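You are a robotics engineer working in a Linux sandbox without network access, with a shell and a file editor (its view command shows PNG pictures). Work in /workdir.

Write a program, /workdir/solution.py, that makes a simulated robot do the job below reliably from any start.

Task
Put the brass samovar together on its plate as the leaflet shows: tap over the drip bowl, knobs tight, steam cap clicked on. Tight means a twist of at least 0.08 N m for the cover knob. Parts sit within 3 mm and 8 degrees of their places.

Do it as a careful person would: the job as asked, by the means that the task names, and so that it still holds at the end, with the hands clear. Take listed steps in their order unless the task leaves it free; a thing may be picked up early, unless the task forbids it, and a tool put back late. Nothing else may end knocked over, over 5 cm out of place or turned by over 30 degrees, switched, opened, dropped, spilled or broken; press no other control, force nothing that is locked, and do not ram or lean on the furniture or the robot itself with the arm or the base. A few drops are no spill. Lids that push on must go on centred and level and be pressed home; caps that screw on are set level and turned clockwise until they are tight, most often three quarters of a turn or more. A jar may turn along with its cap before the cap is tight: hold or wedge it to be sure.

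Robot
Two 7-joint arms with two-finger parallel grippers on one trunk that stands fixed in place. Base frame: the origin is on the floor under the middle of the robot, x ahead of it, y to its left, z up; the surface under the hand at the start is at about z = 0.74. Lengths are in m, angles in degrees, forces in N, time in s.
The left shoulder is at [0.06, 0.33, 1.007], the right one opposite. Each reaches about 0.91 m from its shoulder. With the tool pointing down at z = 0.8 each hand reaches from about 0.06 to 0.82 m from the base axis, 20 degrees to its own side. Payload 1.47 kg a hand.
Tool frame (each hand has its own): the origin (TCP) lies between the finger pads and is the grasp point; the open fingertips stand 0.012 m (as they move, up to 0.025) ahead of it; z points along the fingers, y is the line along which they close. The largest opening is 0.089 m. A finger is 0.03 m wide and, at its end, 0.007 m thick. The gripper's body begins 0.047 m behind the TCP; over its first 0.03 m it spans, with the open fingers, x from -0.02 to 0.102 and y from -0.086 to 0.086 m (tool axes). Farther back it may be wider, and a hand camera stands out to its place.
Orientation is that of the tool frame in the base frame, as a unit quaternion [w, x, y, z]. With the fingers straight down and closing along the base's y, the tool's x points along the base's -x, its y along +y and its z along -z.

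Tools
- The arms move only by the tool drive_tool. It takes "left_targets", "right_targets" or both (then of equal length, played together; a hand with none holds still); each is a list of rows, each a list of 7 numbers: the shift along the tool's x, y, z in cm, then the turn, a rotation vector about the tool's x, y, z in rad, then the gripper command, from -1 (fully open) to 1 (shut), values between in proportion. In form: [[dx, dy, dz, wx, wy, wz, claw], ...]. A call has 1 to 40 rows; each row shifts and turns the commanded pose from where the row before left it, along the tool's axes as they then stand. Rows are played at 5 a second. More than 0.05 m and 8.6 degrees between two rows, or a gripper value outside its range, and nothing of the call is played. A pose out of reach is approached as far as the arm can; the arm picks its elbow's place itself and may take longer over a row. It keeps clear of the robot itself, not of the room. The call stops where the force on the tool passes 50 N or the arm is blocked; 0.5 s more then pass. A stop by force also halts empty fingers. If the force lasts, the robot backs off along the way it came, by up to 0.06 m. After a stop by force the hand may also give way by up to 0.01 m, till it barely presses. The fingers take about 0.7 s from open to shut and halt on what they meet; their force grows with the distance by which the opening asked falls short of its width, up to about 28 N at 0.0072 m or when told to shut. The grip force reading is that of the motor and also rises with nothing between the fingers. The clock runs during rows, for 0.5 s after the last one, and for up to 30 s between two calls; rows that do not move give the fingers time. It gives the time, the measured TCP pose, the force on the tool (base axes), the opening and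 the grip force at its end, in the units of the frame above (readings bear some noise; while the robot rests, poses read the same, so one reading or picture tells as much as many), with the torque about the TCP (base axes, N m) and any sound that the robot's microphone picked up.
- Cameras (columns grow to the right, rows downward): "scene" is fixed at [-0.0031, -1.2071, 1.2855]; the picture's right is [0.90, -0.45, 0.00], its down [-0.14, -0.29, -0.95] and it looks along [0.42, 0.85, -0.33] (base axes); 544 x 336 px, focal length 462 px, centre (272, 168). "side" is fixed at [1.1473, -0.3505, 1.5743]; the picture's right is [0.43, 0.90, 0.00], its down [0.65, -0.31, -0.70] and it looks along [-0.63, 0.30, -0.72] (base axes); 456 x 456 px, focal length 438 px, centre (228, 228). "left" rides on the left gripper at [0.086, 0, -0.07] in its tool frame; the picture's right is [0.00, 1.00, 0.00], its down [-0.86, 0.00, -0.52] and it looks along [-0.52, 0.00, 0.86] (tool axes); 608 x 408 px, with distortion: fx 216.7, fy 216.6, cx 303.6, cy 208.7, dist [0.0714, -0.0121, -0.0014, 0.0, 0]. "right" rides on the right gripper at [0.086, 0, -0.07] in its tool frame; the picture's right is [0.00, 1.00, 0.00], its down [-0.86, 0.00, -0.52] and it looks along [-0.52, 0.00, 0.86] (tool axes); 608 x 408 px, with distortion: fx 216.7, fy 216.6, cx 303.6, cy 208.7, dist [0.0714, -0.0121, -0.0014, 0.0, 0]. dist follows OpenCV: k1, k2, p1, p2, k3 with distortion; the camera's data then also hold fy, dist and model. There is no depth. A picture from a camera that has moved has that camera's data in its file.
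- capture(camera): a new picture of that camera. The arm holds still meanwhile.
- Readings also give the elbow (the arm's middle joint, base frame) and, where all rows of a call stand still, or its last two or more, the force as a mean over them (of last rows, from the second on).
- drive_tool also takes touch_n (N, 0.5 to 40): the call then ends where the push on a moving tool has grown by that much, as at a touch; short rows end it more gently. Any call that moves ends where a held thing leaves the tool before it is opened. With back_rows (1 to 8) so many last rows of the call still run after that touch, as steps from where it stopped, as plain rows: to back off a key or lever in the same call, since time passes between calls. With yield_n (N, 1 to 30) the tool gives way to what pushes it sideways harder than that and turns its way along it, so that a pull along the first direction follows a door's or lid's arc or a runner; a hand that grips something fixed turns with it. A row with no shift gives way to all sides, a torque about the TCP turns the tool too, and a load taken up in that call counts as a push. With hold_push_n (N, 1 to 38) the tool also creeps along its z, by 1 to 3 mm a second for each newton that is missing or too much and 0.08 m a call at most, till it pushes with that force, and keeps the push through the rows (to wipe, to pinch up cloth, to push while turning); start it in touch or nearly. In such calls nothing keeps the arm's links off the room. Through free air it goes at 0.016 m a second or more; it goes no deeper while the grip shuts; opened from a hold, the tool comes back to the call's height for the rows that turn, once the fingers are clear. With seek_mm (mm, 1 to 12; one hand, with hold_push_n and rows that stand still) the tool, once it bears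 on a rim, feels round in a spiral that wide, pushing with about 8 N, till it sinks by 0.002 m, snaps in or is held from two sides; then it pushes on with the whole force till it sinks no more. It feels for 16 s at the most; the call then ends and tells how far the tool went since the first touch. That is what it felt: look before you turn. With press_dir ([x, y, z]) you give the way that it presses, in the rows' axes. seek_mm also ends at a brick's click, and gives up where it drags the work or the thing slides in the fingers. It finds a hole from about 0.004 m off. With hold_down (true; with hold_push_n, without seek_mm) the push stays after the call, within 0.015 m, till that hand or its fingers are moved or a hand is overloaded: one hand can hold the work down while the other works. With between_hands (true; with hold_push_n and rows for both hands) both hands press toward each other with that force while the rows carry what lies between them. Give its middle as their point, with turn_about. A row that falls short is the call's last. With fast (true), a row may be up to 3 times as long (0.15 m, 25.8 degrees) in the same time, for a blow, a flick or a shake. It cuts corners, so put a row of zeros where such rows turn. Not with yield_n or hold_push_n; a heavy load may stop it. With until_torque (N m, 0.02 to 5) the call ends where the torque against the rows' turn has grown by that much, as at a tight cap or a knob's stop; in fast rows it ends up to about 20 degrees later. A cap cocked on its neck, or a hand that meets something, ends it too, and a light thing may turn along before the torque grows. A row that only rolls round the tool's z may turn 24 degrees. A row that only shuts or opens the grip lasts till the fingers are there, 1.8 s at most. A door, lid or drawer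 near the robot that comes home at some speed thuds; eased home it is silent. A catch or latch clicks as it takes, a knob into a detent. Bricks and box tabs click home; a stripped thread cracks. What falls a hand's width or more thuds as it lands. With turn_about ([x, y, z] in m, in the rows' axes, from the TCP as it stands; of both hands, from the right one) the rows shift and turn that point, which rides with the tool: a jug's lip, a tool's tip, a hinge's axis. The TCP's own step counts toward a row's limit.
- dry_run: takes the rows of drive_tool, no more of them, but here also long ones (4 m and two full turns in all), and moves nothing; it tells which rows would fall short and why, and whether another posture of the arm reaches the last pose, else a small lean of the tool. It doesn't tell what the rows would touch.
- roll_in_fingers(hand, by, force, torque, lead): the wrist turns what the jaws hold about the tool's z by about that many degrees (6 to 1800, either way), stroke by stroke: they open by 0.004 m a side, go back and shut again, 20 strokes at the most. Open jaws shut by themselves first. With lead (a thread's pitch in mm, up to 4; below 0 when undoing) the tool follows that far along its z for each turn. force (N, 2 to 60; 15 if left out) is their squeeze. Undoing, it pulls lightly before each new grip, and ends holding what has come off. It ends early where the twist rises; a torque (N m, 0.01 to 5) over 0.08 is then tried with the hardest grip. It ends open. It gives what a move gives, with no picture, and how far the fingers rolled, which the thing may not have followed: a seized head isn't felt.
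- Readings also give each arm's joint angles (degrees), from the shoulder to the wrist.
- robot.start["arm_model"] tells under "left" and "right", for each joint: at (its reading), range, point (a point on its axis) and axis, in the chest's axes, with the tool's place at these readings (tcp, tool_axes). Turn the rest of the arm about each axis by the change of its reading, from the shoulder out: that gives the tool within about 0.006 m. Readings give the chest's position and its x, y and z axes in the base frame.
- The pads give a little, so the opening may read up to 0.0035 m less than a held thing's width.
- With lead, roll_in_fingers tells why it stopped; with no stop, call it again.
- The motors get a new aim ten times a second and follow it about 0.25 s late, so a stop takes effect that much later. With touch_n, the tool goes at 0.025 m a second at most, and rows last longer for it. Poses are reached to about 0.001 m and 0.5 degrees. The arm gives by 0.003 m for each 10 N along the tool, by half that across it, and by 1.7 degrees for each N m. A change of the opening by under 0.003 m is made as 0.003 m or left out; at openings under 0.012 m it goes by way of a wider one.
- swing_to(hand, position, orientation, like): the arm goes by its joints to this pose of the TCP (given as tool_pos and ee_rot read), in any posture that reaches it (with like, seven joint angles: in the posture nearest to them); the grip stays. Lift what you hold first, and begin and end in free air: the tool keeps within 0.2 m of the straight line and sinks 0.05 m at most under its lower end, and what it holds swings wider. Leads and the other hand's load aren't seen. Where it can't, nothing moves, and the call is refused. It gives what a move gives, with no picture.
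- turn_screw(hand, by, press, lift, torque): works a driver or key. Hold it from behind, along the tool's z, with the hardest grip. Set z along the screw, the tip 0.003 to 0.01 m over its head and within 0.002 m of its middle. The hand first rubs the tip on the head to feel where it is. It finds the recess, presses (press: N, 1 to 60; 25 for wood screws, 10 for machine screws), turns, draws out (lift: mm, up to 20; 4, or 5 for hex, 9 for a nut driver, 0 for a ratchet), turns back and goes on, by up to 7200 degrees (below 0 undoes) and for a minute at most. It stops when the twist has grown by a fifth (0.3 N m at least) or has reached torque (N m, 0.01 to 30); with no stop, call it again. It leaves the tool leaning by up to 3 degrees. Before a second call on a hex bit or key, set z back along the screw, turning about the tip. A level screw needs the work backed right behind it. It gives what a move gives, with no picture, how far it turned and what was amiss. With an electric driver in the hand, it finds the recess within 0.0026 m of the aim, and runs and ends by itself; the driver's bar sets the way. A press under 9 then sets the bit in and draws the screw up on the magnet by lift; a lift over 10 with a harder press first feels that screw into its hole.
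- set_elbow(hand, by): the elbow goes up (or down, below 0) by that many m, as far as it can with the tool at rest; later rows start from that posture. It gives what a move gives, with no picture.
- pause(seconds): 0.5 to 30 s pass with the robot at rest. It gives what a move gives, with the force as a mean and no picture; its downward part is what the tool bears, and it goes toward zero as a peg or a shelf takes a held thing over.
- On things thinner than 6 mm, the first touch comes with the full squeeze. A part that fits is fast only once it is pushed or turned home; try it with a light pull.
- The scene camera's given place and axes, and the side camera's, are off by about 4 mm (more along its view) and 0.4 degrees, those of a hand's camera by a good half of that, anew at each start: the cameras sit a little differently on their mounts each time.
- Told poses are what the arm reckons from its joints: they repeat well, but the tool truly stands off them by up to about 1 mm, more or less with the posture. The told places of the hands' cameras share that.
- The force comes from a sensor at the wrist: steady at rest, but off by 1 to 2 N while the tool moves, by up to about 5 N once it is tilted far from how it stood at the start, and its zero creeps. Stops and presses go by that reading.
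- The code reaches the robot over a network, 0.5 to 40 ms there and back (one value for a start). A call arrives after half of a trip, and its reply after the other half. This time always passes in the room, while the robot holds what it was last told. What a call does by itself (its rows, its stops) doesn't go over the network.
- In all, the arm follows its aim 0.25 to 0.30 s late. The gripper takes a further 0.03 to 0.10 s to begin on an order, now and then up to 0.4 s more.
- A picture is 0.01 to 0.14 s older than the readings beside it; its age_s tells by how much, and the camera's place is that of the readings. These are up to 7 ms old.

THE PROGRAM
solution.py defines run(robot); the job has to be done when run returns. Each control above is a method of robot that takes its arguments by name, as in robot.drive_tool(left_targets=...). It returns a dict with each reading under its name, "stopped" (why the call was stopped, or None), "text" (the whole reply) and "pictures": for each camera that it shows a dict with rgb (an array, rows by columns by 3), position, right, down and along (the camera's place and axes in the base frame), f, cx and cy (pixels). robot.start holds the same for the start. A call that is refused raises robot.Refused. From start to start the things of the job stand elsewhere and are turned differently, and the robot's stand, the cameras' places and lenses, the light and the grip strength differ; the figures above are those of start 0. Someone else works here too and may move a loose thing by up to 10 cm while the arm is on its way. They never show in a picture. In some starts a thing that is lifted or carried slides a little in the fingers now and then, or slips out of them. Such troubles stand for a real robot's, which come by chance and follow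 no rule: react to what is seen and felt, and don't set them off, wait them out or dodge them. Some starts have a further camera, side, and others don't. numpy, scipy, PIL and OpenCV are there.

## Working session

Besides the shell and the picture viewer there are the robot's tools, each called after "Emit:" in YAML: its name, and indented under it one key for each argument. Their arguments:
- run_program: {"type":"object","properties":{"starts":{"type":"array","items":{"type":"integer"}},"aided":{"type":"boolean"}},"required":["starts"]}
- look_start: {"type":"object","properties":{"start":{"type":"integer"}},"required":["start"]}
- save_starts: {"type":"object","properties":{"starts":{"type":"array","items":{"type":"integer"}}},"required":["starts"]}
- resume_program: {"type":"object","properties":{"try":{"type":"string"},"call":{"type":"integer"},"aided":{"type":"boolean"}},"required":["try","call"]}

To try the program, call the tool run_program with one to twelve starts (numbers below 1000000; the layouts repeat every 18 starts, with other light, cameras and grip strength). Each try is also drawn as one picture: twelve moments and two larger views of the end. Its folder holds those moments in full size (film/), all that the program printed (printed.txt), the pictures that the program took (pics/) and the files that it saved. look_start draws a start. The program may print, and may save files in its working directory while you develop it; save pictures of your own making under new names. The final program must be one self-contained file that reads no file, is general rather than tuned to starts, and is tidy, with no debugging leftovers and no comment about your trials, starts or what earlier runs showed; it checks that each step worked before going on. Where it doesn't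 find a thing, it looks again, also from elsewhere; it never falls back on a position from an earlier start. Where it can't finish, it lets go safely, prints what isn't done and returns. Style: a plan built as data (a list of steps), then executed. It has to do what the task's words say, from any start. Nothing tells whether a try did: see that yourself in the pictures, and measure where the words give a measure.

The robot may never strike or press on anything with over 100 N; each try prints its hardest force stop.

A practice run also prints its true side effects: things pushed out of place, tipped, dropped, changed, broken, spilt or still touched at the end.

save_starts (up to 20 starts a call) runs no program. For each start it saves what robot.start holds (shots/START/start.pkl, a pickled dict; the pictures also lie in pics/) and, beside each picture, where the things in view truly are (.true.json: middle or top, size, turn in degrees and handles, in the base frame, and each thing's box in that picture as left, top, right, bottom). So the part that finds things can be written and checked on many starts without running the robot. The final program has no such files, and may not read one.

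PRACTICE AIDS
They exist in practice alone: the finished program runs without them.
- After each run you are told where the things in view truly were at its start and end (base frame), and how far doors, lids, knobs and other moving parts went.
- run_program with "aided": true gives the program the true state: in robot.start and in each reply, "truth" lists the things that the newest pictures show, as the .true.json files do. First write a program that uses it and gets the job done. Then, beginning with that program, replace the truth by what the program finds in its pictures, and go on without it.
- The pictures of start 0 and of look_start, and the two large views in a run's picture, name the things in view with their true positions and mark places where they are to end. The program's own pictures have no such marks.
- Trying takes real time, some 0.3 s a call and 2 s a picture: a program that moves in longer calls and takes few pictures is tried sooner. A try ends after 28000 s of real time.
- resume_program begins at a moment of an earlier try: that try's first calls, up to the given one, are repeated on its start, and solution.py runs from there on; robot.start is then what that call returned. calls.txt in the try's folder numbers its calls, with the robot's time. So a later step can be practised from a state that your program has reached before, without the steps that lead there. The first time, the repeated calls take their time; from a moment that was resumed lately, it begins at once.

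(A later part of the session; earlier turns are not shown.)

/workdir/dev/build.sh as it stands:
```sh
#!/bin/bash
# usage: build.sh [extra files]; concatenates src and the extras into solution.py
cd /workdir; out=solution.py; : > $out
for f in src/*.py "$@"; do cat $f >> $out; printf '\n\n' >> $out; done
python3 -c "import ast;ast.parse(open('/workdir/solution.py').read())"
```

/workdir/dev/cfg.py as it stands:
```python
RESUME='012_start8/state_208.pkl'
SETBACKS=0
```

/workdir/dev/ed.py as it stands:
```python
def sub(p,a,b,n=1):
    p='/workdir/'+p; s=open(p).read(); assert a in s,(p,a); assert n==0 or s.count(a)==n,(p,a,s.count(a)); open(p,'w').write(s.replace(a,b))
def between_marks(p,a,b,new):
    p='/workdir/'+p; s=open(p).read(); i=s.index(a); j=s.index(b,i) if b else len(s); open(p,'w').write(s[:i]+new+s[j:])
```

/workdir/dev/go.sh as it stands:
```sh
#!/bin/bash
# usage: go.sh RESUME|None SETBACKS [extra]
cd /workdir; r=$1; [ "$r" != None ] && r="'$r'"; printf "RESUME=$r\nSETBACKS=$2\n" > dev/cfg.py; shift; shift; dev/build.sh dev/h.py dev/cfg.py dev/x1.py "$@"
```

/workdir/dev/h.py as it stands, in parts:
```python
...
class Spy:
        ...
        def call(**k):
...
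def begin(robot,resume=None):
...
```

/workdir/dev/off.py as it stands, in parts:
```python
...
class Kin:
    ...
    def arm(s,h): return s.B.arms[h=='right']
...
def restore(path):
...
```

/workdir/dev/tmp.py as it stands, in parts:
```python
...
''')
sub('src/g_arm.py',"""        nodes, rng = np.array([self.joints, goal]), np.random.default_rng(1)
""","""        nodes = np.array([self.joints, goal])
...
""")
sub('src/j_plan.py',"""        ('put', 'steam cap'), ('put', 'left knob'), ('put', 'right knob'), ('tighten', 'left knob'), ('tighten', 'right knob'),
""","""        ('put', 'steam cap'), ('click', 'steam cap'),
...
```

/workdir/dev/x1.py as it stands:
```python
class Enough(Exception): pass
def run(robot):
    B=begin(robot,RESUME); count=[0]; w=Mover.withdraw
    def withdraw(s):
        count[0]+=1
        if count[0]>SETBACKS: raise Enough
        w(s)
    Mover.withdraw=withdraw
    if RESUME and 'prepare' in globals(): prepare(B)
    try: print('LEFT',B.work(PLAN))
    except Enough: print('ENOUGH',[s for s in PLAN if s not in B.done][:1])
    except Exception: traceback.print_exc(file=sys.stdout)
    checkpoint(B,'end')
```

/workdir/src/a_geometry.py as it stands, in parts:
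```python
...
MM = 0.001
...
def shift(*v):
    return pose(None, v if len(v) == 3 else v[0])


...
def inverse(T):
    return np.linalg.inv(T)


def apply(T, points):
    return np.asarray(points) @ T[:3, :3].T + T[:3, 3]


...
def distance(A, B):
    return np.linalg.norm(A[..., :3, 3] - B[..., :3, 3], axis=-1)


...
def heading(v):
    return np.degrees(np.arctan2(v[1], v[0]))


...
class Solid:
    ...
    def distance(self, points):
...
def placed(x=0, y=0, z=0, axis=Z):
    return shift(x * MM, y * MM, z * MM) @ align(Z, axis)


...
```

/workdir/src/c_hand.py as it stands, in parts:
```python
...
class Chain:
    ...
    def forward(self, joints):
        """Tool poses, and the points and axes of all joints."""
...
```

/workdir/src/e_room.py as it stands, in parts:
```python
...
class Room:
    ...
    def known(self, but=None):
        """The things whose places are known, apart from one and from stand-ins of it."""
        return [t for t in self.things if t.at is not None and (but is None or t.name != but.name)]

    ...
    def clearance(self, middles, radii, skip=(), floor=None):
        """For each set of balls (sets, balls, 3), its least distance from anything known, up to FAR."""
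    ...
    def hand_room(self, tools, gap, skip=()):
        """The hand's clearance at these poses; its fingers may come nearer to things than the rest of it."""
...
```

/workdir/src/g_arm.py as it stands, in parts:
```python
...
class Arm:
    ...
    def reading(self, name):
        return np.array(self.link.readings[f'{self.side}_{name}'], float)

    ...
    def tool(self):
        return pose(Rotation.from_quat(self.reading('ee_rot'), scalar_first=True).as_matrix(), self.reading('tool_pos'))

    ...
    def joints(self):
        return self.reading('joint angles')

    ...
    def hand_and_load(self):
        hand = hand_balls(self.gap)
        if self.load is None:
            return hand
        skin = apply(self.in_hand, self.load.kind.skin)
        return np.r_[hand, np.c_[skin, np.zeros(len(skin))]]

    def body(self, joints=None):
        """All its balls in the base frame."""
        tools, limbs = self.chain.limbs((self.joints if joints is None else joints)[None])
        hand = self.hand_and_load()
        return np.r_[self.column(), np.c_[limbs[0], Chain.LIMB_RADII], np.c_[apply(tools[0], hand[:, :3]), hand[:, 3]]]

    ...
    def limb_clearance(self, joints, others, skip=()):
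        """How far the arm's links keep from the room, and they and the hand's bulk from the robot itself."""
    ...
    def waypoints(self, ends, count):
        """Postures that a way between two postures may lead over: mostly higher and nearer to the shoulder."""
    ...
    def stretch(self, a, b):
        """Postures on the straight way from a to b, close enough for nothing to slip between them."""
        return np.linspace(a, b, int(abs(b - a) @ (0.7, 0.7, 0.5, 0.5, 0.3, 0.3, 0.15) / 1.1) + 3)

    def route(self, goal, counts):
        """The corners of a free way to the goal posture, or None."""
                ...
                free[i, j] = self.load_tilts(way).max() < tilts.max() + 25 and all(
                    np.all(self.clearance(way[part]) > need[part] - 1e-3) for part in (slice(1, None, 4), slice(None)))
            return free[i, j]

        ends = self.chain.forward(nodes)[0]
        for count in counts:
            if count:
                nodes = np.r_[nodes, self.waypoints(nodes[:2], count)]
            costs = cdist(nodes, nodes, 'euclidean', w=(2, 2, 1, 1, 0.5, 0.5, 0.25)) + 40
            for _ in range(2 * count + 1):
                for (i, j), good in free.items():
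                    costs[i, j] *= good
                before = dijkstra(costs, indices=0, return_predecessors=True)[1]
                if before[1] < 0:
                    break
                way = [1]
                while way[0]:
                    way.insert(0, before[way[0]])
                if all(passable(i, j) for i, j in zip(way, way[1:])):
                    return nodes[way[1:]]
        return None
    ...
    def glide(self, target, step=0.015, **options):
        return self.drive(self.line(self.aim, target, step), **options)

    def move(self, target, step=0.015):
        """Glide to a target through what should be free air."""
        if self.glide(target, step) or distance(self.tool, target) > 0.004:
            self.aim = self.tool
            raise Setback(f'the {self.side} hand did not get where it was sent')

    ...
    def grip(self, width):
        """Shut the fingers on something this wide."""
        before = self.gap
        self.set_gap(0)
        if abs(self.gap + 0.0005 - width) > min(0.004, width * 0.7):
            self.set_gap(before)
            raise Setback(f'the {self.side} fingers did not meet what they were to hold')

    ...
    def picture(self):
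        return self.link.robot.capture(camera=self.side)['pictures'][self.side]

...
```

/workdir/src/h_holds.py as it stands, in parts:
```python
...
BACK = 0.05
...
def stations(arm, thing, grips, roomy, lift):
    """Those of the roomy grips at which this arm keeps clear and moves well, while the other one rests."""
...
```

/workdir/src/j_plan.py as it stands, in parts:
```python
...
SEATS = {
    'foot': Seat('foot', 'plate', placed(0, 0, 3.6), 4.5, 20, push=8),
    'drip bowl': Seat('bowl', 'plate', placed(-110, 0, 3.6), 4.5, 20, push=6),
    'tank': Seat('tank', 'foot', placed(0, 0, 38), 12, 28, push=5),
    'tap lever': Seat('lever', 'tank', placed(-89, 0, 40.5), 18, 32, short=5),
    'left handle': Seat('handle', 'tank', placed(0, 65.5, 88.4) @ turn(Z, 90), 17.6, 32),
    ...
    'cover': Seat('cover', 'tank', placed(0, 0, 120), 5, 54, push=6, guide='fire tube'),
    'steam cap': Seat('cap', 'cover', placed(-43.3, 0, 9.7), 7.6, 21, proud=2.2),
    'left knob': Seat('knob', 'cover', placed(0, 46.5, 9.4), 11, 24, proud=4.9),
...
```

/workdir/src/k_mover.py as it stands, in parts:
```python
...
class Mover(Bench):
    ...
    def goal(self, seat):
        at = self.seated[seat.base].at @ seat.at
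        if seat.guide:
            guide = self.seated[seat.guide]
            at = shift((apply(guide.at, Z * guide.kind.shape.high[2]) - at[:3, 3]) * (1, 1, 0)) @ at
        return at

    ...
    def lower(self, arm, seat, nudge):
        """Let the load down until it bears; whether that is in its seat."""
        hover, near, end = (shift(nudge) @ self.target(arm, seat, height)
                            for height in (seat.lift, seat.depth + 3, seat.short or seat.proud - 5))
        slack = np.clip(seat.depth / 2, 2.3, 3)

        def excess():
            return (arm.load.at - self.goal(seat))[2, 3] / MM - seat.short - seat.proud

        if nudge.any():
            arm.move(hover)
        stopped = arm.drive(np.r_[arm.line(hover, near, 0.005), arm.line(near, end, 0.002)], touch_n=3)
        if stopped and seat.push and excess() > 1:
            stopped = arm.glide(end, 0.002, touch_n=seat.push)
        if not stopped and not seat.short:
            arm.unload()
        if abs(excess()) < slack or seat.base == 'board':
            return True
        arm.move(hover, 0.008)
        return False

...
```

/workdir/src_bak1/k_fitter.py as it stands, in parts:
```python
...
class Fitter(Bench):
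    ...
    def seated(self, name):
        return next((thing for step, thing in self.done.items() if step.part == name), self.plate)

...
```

```bash
cd /workdir/dev; cat > e1.py <<'E'
def run(robot):
    B=begin(robot,'025_start8/state_299.pkl'); arm=B.arms[0]; cap=B.seated['steam cap']
    def tr():
        T=[t for t in B.link.robot.truth or [] if t['name']=='steam cap']; return T[0]['centre'][2] if T else None
    def rep(tag): print(tag,round((arm.aim[2,3]-z0)*1000,1),round((arm.tool[2,3]-z0)*1000,1),arm.reading('wrist_force')[2],B.link.readings.get('heard') or '',tr(),end=' | ')
    arm.move(arm.aim@shift(0,0,BACK),0.008); z0=arm.tool[2,3]
    arm.grip(0.017); rep('grip')
    for d,n,lim in((1,8,-12),(-1,24,18),(1,24,-14)):
        print()
        for k in range(n):
            arm.glide(shift(Z*d*0.001)@arm.aim); rep('')
            f=arm.reading('wrist_force')[2]
            if (d>0 and (f<lim or arm.tool[2,3]-z0>.004)) or (d<0 and f>lim): break
        arm.picture(); B.link.call('pause',seconds=0.5); print('TRUE',tr())
E
./go.sh None 0 dev/e1.py
```

```text
(no output)
```

Emit:
resume_program:
  try: "025_start8"
  call: 299
  aided: true

```text
start 8: the program ran to its end; ended at 543 s after 53 calls; force stops 0; side effects: picnic vent is still touched; picture: runs/026_start8/film.png
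truly, at the start (base frame, m): keyhole plate middle [0.583, 0.03, 0.757], turned -90.0 degrees; samovar foot middle [0.463, 0.181, 0.777], turned 75.0 degrees; drip bowl middle [0.47, 0.305, 0.769], turned -90.0 degrees; samovar tank middle [0.73, 0.242, 0.814], turned -36.0 degrees; tap lever middle [0.636, 0.436, 0.777], turned 100.0 degrees; fire tube middle [0.629, 0.553, 0.76], turned 0.0 degrees; tank cover middle [0.495, -0.155, 0.763], turned -90.0 degrees; side handle middle [0.484, 0.458, 0.757], turned 22.0 degrees; side handle middle [0.475, -0.386, 0.757], turned 62.0 degrees; chimney crown middle [0.618, -0.154, 0.77], turned 149.0 degrees; little teapot middle [0.653, -0.36, 0.786], turned 143.0 degrees; little teapot top middle [0.801, 0.065, 0.755], turned -108.0 degrees; cover knob middle [0.698, -0.235, 0.762], turned 144.0 degrees; cover knob middle [0.594, -0.227, 0.762], turned 15.0 degrees; steam cap middle [0.463, -0.24, 0.76], turned -2.0 degrees; samovar parts board middle [0.58, 0.03, 0.756], turned -90.0 degrees
truly, at the end (base frame, m): keyhole plate middle [0.584, 0.03, 0.757], turned -90.0 degrees; samovar foot middle [0.631, 0.03, 0.781], turned 62.0 degrees; drip bowl middle [0.52, 0.029, 0.773], turned -27.0 degrees; samovar tank middle [0.603, 0.03, 0.857], turned -90.0 degrees; tap lever middle [0.541, 0.03, 0.86], turned 91.0 degrees; fire tube middle [0.631, 0.031, 0.887], turned -15.0 degrees; tank cover middle [0.63, 0.031, 0.934], turned -89.0 degrees; side handle middle [0.63, 0.109, 0.899], turned 90.0 degrees; side handle middle [0.631, -0.049, 0.899], turned -90.0 degrees; chimney crown middle [0.618, -0.154, 0.77], turned 149.0 degrees; little teapot middle [0.653, -0.36, 0.786], turned 143.0 degrees; little teapot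 top middle [0.801, 0.065, 0.755], turned -108.0 degrees; cover knob middle [0.696, -0.232, 0.763], turned 118.0 degrees; cover knob middle [0.597, -0.226, 0.763], turned 27.0 degrees; steam cap middle [0.586, 0.03, 0.944], turned -121.0 degrees; samovar parts board middle [0.58, 0.03, 0.756], turned -90.0 degrees
grip -0.1 -0.1 0.2  0.936 | 
 0.9 0.3 -0.9  0.936 |  1.9 0.9 -1.3  0.937 |  2.9 2.4 -1.4  0.938 |  3.9 4.2 -1.3  0.94 | TRUE 0.94

 2.9 2.5 -1.6  0.938 |  1.9 2.3 -1.6  0.938 |  0.9 0.5 -1.4  0.936 |  -0.1 -0.1 -0.3  0.936 |  -1.1 -0.1 2.1  0.936 |  -2.1 -0.1 4.3  0.936 |  -3.1 -0.2 5.9  0.936 |  -4.1 -0.2 7.4  0.936 |  -5.1 -0.3 8.8  0.936 |  -6.1 -0.3 10.5  0.936 |  -7.1 -0.4 12.2  0.936 |  -8.1 -0.5 13.9  0.936 |  -9.1 -0.6 15.5  0.936 |  -10.1 -1.5 15.5  0.936 |  -11.1 -1.6 16.0  0.936 |  -12.1 -3.2 15.9  0.936 |  -13.1 -4.0 16.1  0.936 |  -14.1 -4.5 15.9  0.936 |  -15.1 -4.9 17.8  0.936 |  -16.1 -4.9 18.2  0.936 | TRUE 0.936

 -15.1 -4.9 18.4  0.936 |  -14.1 -4.9 15.2  0.936 |  -13.1 -4.9 13.4  0.936 |  -12.1 -4.9 13.5  0.936 |  -11.1 -4.8 10.7  0.936 |  -10.1 -4.8 10.4  0.936 |  -9.1 -4.8 7.5  0.936 |  -8.1 -4.8 5.7  0.936 |  -7.1 -4.8 5.5  0.936 |  -6.1 -4.7 4.3  0.936 |  -5.1 -4.6 2.8  0.936 |  -4.1 -4.6 1.0  0.936 |  -3.1 -4.2 -0.5  0.936 |  -2.1 -2.3 -1.6  0.938 |  -1.1 -1.6 -1.8  0.939 |  -0.1 -0.3 -1.6  0.94 |  0.9 0.5 -1.7  0.941 |  1.9 1.7 -1.5  0.942 |  2.9 2.3 -1.7  0.943 |  3.9 3.4 -1.7  0.944 |  4.9 4.2 -1.6  0.944 | TRUE 0.944
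```

```bash
cd /workdir/dev; python3 - <<'E'
from ed import *
sub('src/j_plan.py',"placed(-43.3, 0, 9.7), 7.6, 21, proud=2.2","placed(-43.3, 0, 10.6), 6.7, 20, proud=1.6")
sub('src/k_mover.py',"if abs(excess()) < slack or","if -slack - seat.proud < excess() < slack or")
E
cat > d1.py <<'E'
from off import *
B=restore('025_start8/state_320.pkl'); arm=B.arms[1]; seat=SEATS['left knob']
thing, grip = arm.load, inverse(arm.in_hand)
ats = B.goal(seat) @ thing.kind.symmetries
least = np.min([B.room.hand_room(shift(Z * height * MM) @ ats @ grip, arm.gap + 0.006, [thing]) for height in np.linspace(seat.short + seat.proud, seat.lift, 4)], 0)
print((least*1000).round(1))
good = least > np.clip(least.max() - 0.0005, -0.001, 0.001)
roomy = np.zeros(good.sum(), int), shift(Z * seat.short * MM) @ ats[good], np.clip(least[good], 0.0005, 0.005)
found = stations(arm, thing, grip[None], roomy, (seat.lift - seat.short) * MM)
print(len(found.cost),found.cost.round(1)); print((arm.clearance(found.lifted)*1000).round(1))
print([round(heading((a@grip)[:3,2])) for a in found.at])
print(arm.clearance(arm.joints[None]))
for q in found.lifted[:3]:
    hand=arm.hand_and_load(); T=arm.chain.forward(q[None])[0][0]; m=apply(T,hand[:,:3])
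    for t in B.room.known(arm.load):
        d=(t.kind.shape.distance(apply(inverse(t.at),m))-hand[:,3]); 
        if d.min()<.01: print(t.name,round(d.min()*1000,1),hand[d.argmin()].round(3))
    print(arm.limb_clearance(q[None],arm.other.body()))
E
python3 d1.py; cat ../src/e_room.py
```

```text
[ 2.1  5.9  8.   8.7  9.   9.3  9.5  9.3  9.   8.6  7.7  5.8  2.  -1.3
 -2.7 -2.8 -2.7 -2.3 -2.8 -2.7 -2.7 -2.7 -2.6 -1. ]
9 [1.2 1.2 1.2 1.2 1.2 1.2 2.2 2.2 2.2]
[12.7 12.7 12.7 12.7 12.7 12.7  9.8  9.8  9.8]
[-30, -30, -30, -15, -15, -15, 0, 0, 0]
[0.02283665]
[0.04]
[0.04]
[0.04]
# ---------------------------------------------------------------- keeping clear

FAR = 0.04


class Setback(Exception):
    """A move or a check did not come out as meant."""


class Refusal(Setback):
    """The robot declined a move."""


class Room:
    """The table, the counter on its left, the robot's mast and the things on the table."""

    def __init__(self):
        self.table = 0.74
        self.counter = 0.52
        self.things = []
        self.missing = set()

    @property
    def ceiling(self):
        """How high the things whose places are not known may stand, apart from those that were looked for in vain."""
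        heights = [min(2 * t.kind.shape.radius + 0.012, 0.16) for t in self.things if t.at is None and t not in self.missing]
        return self.table + max(heights, default=0)

    def known(self, but=None):
        """The things whose places are known, apart from one and from stand-ins of it."""
        return [t for t in self.things if t.at is not None and (but is None or t.name != but.name)]

    def drop(self, thing):
        """How far a thing is from what would bear it; below 0 where it overlaps that."""
        skin = apply(thing.at, thing.kind.skin)[None]
        return self.clearance(skin, np.zeros(skin.shape[1]), [thing])[0]

    def floors(self, place, reach):
        """The heights at which something near this place may rest."""
        around = np.array([(x, y, 0) for x in (-1, 1) for y in (-1, 1)]) * (reach + 0.01) + (*place[:2], self.table + 0.008)
        on_board = self.clearance(around[:, None], np.zeros(1)) < 0
        return sorted({self.table + 0.012 * on for on in on_board})

    def clearance(self, middles, radii, skip=(), floor=None):
        """For each set of balls (sets, balls, 3), its least distance from anything known, up to FAR."""
        x, y, z = np.moveaxis(middles, -1, 0)
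        fixed = np.minimum.reduce([z - (floor or self.table), np.hypot(x, y) - 0.05, np.maximum(self.counter - y, abs(z - 1.04) - 0.22)])
        skipped = {thing.name for thing in skip if thing}
        least = np.minimum((fixed - radii).min(1), FAR)
        low, high = (np.stack([pick(axis, 1) for axis in (x, y, z)], 1) for pick in (np.min, np.max))
        for thing in self.things:
            if thing.at is None or thing.name in skipped:
                continue
            shape = thing.kind.shape
            half = (shape.high - shape.low) / 2
            reach = abs(thing.at[:3, :3]) @ half + FAR + radii.max()
            rows = np.flatnonzero(np.all((high > thing.middle - reach) & (low < thing.middle + reach), 1))
            if len(rows):
                local = apply(inverse(thing.at), middles[rows])
                i, j = np.nonzero(np.maximum.reduce(list((abs(local - shape.middle) - half).T)).T < FAR + radii)
                np.minimum.at(least, rows[i], shape.distance(local[i, j]) - radii[j])
        return least

    def hand_room(self, tools, gap, skip=()):
        """The hand's clearance at these poses; its fingers may come nearer to things than the rest of it."""
        hand, fingers = hand_balls(round(gap, 3)), 2 * len(FINGER)
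        least = np.zeros(len(tools))
        for first in range(0, len(tools), 300):
            middles = apply_each(tools[first:first + 300], hand[:, :3])
            least[first:first + 300] = np.minimum(self.clearance(middles[:, :fingers], hand[:fingers, 3], skip),
                                                  self.clearance(middles[:, fingers:], hand[fingers:, 3], skip) / 3)
        return least


def ball_clearance(middles, radii, others):
    """For each set of balls, its least distance from the other balls (rows of x, y, z, radius), up to FAR."""
    least = np.full(len(middles), FAR)
    centres = middles.mean(1)
    spans = np.sqrt(np.einsum('nkj->nk', (middles - centres[:, None]) ** 2).max(1)) + radii.max()
    near = cdist(centres, others[:, :3]) - others[:, 3] < spans[:, None] + FAR
    for row in np.flatnonzero(near.any(1)):
        balls = others[near[row]]
        least[row] = min(((cdist(middles[row], balls[:, :3]) - balls[:, 3]).min(1) - radii).min(), FAR)
    return least
```

```bash
cd /workdir/dev; cat >> d1.py <<'E'
import time
print(arm.joints.round(), found.lifted.round(), arm.rest.round())
for seed in range(4):
  for k in (0,3):
    arm.rng=np.random.default_rng(seed); t=time.time(); r=arm.route(found.lifted[k],(0,12,40)); print(seed,k,None if r is None else r.round().tolist(),round(time.time()-t,1))
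ends=np.array([arm.joints,found.lifted[0]]); W=arm.waypoints(ends,12); print(len(W)); print(np.c_[W.round(),arm.chain.forward(W)[0][:,:3,3].round(2)])
E
python3 d1.py | tail -70
```

```text
 [ 1.60e+01 -8.00e+00  1.00e+01  1.17e+02 -3.00e+01  7.30e+01 -8.10e+01
   5.00e-01 -2.30e-01  1.05e+00]
 [ 5.40e+01  1.40e+01  4.00e+00  8.10e+01 -6.10e+01  8.60e+01  9.40e+01
   5.30e-01  3.00e-02  1.20e+00]
 [ 1.70e+01 -2.40e+01  1.10e+01  1.19e+02 -2.50e+01  8.60e+01 -8.70e+01
   4.20e-01 -2.50e-01  1.13e+00]
 [ 5.60e+01  1.00e+00  6.00e+00  8.50e+01 -6.00e+01  9.40e+01  8.80e+01
   4.70e-01 -2.00e-02  1.28e+00]
 [ 1.70e+01  2.10e+01  8.00e+00  1.11e+02 -4.10e+01  5.50e+01 -6.50e+01
   5.80e-01 -2.00e-01  8.60e-01]
 [ 5.50e+01  3.80e+01  3.00e+00  7.50e+01 -6.50e+01  7.70e+01  1.09e+02
   5.80e-01  1.10e-01  1.00e+00]
 [ 1.90e+01  1.60e+01  1.00e+01  1.08e+02 -3.70e+01  6.30e+01 -6.80e+01
   5.70e-01 -1.70e-01  9.20e-01]
 [ 5.90e+01  3.60e+01  4.00e+00  7.20e+01 -6.30e+01  8.30e+01  1.07e+02
   5.40e-01  1.30e-01  1.04e+00]
 [ 2.10e+01  1.20e+01  1.20e+01  1.00e+02 -3.40e+01  7.50e+01 -7.20e+01
   5.60e-01 -1.50e-01  1.00e+00]
 [ 2.50e+01  1.30e+01  1.50e+01  8.20e+01 -3.20e+01  9.30e+01 -7.70e+01
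   5.40e-01 -1.20e-01  1.11e+00]
 [ 1.40e+01  1.90e+01  6.00e+00  1.15e+02 -4.30e+01  5.00e+01 -6.80e+01
   5.90e-01 -2.40e-01  8.50e-01]
 [ 1.00e+01  1.20e+01  5.00e+00  1.20e+02 -4.10e+01  5.00e+01 -7.40e+01
   5.80e-01 -2.80e-01  8.90e-01]
 [ 4.80e+01  2.20e+01  2.00e+00  9.30e+01 -6.60e+01  6.90e+01  1.08e+02
   6.00e-01  2.00e-02  1.04e+00]
 [ 7.00e+00  1.00e+00  4.00e+00  1.27e+02 -3.90e+01  5.00e+01 -8.10e+01
   5.50e-01 -3.30e-01  9.30e-01]
 [ 4.60e+01  9.00e+00  1.00e+00  1.05e+02 -6.60e+01  6.80e+01  1.05e+02
   5.70e-01 -4.00e-02  1.08e+00]
 [ 3.00e+00 -1.40e+01  0.00e+00  1.35e+02 -3.60e+01  5.20e+01 -9.20e+01
   5.00e-01 -3.90e-01  9.80e-01]
 [ 4.40e+01 -1.00e+01 -1.00e+00  1.19e+02 -6.50e+01  6.60e+01  9.90e+01
   5.30e-01 -1.20e-01  1.13e+00]
 [-0.00e+00 -3.40e+01 -7.00e+00  1.43e+02 -3.40e+01  5.80e+01 -1.08e+02
   4.20e-01 -4.60e-01  1.04e+00]
 [ 4.30e+01 -3.40e+01 -3.00e+00  1.32e+02 -6.30e+01  6.90e+01  8.70e+01
   4.70e-01 -2.30e-01  1.19e+00]
 [ 1.60e+01  1.00e+01  6.00e+00  1.12e+02 -4.40e+01  5.00e+01 -6.40e+01
   6.20e-01 -2.10e-01  9.70e-01]
 [ 1.60e+01 -1.00e+01  6.00e+00  1.12e+02 -4.40e+01  5.00e+01 -6.40e+01
   6.00e-01 -2.10e-01  1.17e+00]
 [ 5.20e+01  2.50e+01  2.00e+00  7.60e+01 -6.60e+01  7.30e+01  1.10e+02
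   6.00e-01  8.00e-02  1.15e+00]
 [ 5.20e+01  5.00e+00  2.00e+00  7.60e+01 -6.60e+01  7.30e+01  1.10e+02
   5.50e-01  1.00e-02  1.37e+00]
 [ 4.50e+01  1.50e+01  2.30e+01  1.06e+02 -5.30e+01  5.20e+01 -1.90e+01
   3.90e-01  1.80e-01  9.80e-01]
 [ 9.00e+00 -1.00e+01 -4.00e+00  7.10e+01 -8.00e+00  6.20e+01 -4.10e+01
   5.70e-01 -3.10e-01  1.47e+00]
 [ 5.00e+01  1.70e+01  3.00e+00  1.18e+02 -3.90e+01  3.00e+01 -2.70e+01
   4.40e-01  1.10e-01  8.80e-01]
 [ 2.00e+00  7.00e+00 -1.00e+00  1.09e+02 -3.60e+01  3.80e+01 -6.00e+01
   6.80e-01 -3.70e-01  1.04e+00]
 [ 5.60e+01  1.40e+01  7.00e+00  7.30e+01 -1.80e+01  5.40e+01  9.20e+01
   4.20e-01  2.40e-01  1.23e+00]
 [ 5.50e+01  8.00e+00 -2.60e+01  9.70e+01 -3.10e+01  6.70e+01 -3.50e+01
   5.90e-01 -1.40e-01  1.08e+00]
 [ 7.00e+00  0.00e+00  2.10e+01  7.90e+01 -6.00e+00  5.00e+01 -4.60e+01
   6.10e-01 -6.00e-02  1.34e+00]
 [ 6.10e+01  6.00e+00  1.30e+01  6.40e+01 -3.70e+01  6.60e+01  1.08e+02
   3.50e-01  2.00e-01  1.39e+00]
 [ 5.20e+01 -2.00e+01 -8.00e+00  7.60e+01 -2.90e+01  6.90e+01  1.50e+01
   4.50e-01 -1.20e-01  1.49e+00]
 [ 6.60e+01  2.20e+01 -2.00e+00  6.10e+01 -3.20e+01  7.30e+01  7.30e+01
   4.50e-01  2.10e-01  1.21e+00]
 [ 6.50e+01  2.00e+00  5.00e+00  8.70e+01  1.30e+01  7.70e+01  8.00e+01
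   1.90e-01  1.90e-01  1.17e+00]
 [ 4.20e+01 -1.00e+01 -0.00e+00  5.10e+01 -3.00e+01  5.40e+01  6.60e+01
   4.10e-01 -1.10e-01  1.68e+00]]
```

```bash
cd /workdir/dev; sed -i '$d' d1.py; sed -i 's/^import time/import time; np.set_printoptions(suppress=True,linewidth=200)/' d1.py; cat >> d1.py <<'E'
q=found.lifted[0]; ends=np.array([arm.joints,q]); arm.rng=np.random.default_rng(0); W=arm.waypoints(ends,0)
for w in W:
    if abs(w-q).max()<40: print(w.round(),(arm.clearance(arm.stretch(q,w))*1000).round()[:24])
E
python3 d1.py | tail -32
```

```text
[0.02283665]
[0.04]
[0.04]
[0.04]
[ 16.  25.   6. 112. -44.  50. -64.] [[ 52.  40.   2.  76. -66.  73. 110.]
 [ 52.  40.   2.  76. -66.  73. 110.]
 [ 51.  40.   3.  76. -67.  73. 110.]
 [ 45.  29.   6.  93. -76.  56. 111.]
 [ 48.  29.   2.  93. -75.  55. 110.]
 [ 46.  29.   5.  93. -76.  56. 110.]
 [ 38.  22.   7. 103. -88.  39. 111.]
 [ 41.  22.   3. 103. -87.  38. 111.]
 [ 41.  22.   3. 103. -87.  38. 111.]] [ -5. -46.  -1. 126.  -1. 101.  -6.]
0 0 [[17.0, 1.0, -15.0, 70.0, -41.0, 69.0, -38.0], [52.0, 40.0, 2.0, 76.0, -66.0, 73.0, 110.0]] 0.7
0 3 None 0.8
1 0 None 0.9
1 3 None 0.8
2 0 [[18.0, 29.0, -16.0, 82.0, -55.0, 54.0, 23.0], [52.0, 37.0, 2.0, 75.0, -65.0, 75.0, 106.0], [52.0, 40.0, 2.0, 76.0, -66.0, 73.0, 110.0]] 0.9
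2 3 None 0.9
3 0 None 0.9
3 3 None 0.8
[ 52.  37.   2.  75. -65.  75. 106.] [13. 18. 20. 22. 25. 30. 35.]
[ 52.  32.   3.  75. -64.  77. 102.] [13. 19. 22. 25. 32. 40. 40. 40. 40. 40. 40.]
[ 53.  25.   3.  77. -63.  81.  98.] [13. 19. 21. 25. 32. 40. 40. 40. 40. 40. 40. 40. 40. 40. 40. 40. 40. 40.]
[ 54.  14.   4.  81. -61.  86.  94.] [13. 19. 21. 23. 29. 36. 40. 40. 40. 40. 40. 40. 40. 40. 40. 40. 40. 40. 40. 40. 40. 40. 40. 40.]
[ 56.   1.   6.  85. -60.  94.  88.] [13. 19. 21. 23. 28. 34. 40. 40. 40. 40. 40. 40. 40. 40. 40. 40. 40. 40. 40. 40. 40. 40. 40. 40.]
[ 55.  38.   3.  75. -65.  77. 109.] [13. 15. 18. 22. 27. 32. 37. 40.]
[ 59.  36.   4.  72. -63.  83. 107.] [13. 16. 20. 25. 30. 36. 40. 40. 40. 40. 40. 40. 40. 40. 40. 40.]
[ 48.  22.   2.  93. -66.  69. 108.] [13. 15. 14. 12. 11. 10. 10. 12. 15. 18. 20. 23. 26. 28. 31. 34. 36. 39. 40. 40. 40. 40. 40. 40.]
[ 46.   9.   1. 105. -66.  68. 105.] [13. 15. 14. 12. 11. 11. 12. 15. 18. 21. 24. 27. 30. 33. 37. 39. 40. 40. 40. 40. 40. 40. 40. 40.]
[ 52.  25.   2.  76. -66.  73. 110.] [13. 21. 30. 40. 40. 40. 40. 40. 40. 40. 40. 40.]
[ 52.   5.   2.  76. -66.  73. 110.] [13. 22. 32. 40. 40. 40. 40. 40. 40. 40. 40. 40. 40. 40. 40. 40. 40. 40. 40. 40. 40. 40. 40. 40.]
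```

```bash
cd /workdir/dev; python3 - <<'E'
from ed import *
sub('src/g_arm.py',"""            costs = cdist(nodes, nodes, 'euclidean', w=(2, 2, 1, 1, 0.5, 0.5, 0.25)) + 40
            for _ in range(2 * count + 1):
                for (i, j), good in free.items():
                    costs[i, j] *= good
""","""            lengths = cdist(nodes, nodes, 'euclidean', w=(2, 2, 1, 1, 0.5, 0.5, 0.25)) + 40
            for _ in range(4 * count + 1):
                tolls = 6 * np.bincount([end for leg, good in free.items() if not good for end in leg], minlength=len(nodes))
                costs = lengths + tolls + tolls[:, None]
                for leg, good in free.items():
                    costs[leg] = lengths[leg] * good
""")
E
cat > d1.py <<'E'
from off import *
import time; np.set_printoptions(suppress=True,linewidth=200)
B=restore('025_start8/state_320.pkl'); arm=B.arms[1]
for q in ([52,40,2,76,-66,73,110.],[45,29,6,93,-76,56,111.]):
  for seed in range(6):
    arm.rng=np.random.default_rng(seed); t=time.time(); r=arm.route(np.array(q),(0,12,40)); print(seed,None if r is None else (len(r),abs(np.diff(np.r_[[arm.joints],r],axis=0)).max(1).sum().round()),round(time.time()-t,1))
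E
python3 d1.py
```

```text
0 (3, np.float64(191.0)) 4.1
1 (3, np.float64(230.0)) 0.7
2 (3, np.float64(230.0)) 0.4
3 (3, np.float64(200.0)) 0.3
4 (3, np.float64(230.0)) 0.4
5 (3, np.float64(174.0)) 0.4
0 (3, np.float64(196.0)) 0.4
1 (3, np.float64(181.0)) 0.3
2 (3, np.float64(192.0)) 0.3
3 (3, np.float64(196.0)) 0.4
4 (3, np.float64(196.0)) 0.3
5 (3, np.float64(192.0)) 0.3
```

```bash
cd /workdir/dev; ./go.sh 025_start8/state_310.pkl 0; echo ok
```

```text
ok
```

Emit:
resume_program:
  try: "025_start8"
  call: 310
  aided: true

```text
start 8: the program ran to its end; ended at 1999 s after 1304 calls; force stops 0; side effects: none; picture: runs/027_start8/film.png
truly, at the start (base frame, m): keyhole plate middle [0.583, 0.03, 0.757], turned -90.0 degrees; samovar foot middle [0.463, 0.181, 0.777], turned 75.0 degrees; drip bowl middle [0.47, 0.305, 0.769], turned -90.0 degrees; samovar tank middle [0.73, 0.242, 0.814], turned -36.0 degrees; tap lever middle [0.636, 0.436, 0.777], turned 100.0 degrees; fire tube middle [0.629, 0.553, 0.76], turned 0.0 degrees; tank cover middle [0.495, -0.155, 0.763], turned -90.0 degrees; side handle middle [0.484, 0.458, 0.757], turned 22.0 degrees; side handle middle [0.475, -0.386, 0.757], turned 62.0 degrees; chimney crown middle [0.618, -0.154, 0.77], turned 149.0 degrees; little teapot middle [0.653, -0.36, 0.786], turned 143.0 degrees; little teapot top middle [0.801, 0.065, 0.755], turned -108.0 degrees; cover knob middle [0.698, -0.235, 0.762], turned 144.0 degrees; cover knob middle [0.594, -0.227, 0.762], turned 15.0 degrees; steam cap middle [0.463, -0.24, 0.76], turned -2.0 degrees; samovar parts board middle [0.58, 0.03, 0.756], turned -90.0 degrees
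truly, at the end (base frame, m): keyhole plate middle [0.584, 0.03, 0.757], turned -90.0 degrees; samovar foot middle [0.631, 0.03, 0.781], turned 63.0 degrees; drip bowl middle [0.521, 0.029, 0.773], turned -27.0 degrees; samovar tank middle [0.603, 0.03, 0.857], turned -90.0 degrees; tap lever middle [0.542, 0.03, 0.86], turned 90.0 degrees; fire tube middle [0.631, 0.031, 0.887], turned -18.0 degrees; tank cover middle [0.63, 0.031, 0.925], turned -91.0 degrees; side handle middle [0.631, 0.109, 0.899], turned 90.0 degrees; side handle middle [0.631, -0.049, 0.899], turned -90.0 degrees; chimney crown middle [0.631, 0.03, 0.963], turned 89.0 degrees; little teapot middle [0.631, 0.03, 1.005], turned -89.0 degrees; little teapot top middle [0.631, 0.029, 1.047], turned -122.0 degrees; cover knob middle [0.629, -0.016, 0.939], turned -98.0 degrees; cover knob middle [0.631, 0.078, 0.939], turned -168.0 degrees; steam cap middle [0.586, 0.031, 0.936], turned -124.0 degrees; samovar parts board middle [0.58, 0.03, 0.756], turned -90.0 degrees
truly, parts that move: churn crank turns from 0 (shut) to 360 (open) degrees: 0 at the start, 0 to 0 on the way, 0 at the end
[put left knob 310-334 t555 r66 c8] [put right knob 334-358 t587 r124 c3] [tighten left knob 358-744 t1052 r1277 c3] [tighten right knob 744-1534 t1878 r3356 c5] [put crown 1534-1555 t1908 r3406 c4] [put teapot 1555-1579 t1945 r3488 c8] [put teapot top 1579-1602 t1978 r3546 c4] [inspect  1602-1614 t1999 r3577 c2] ENOUGH []
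== end at call 1614 clock 1999.1 real 3577
```

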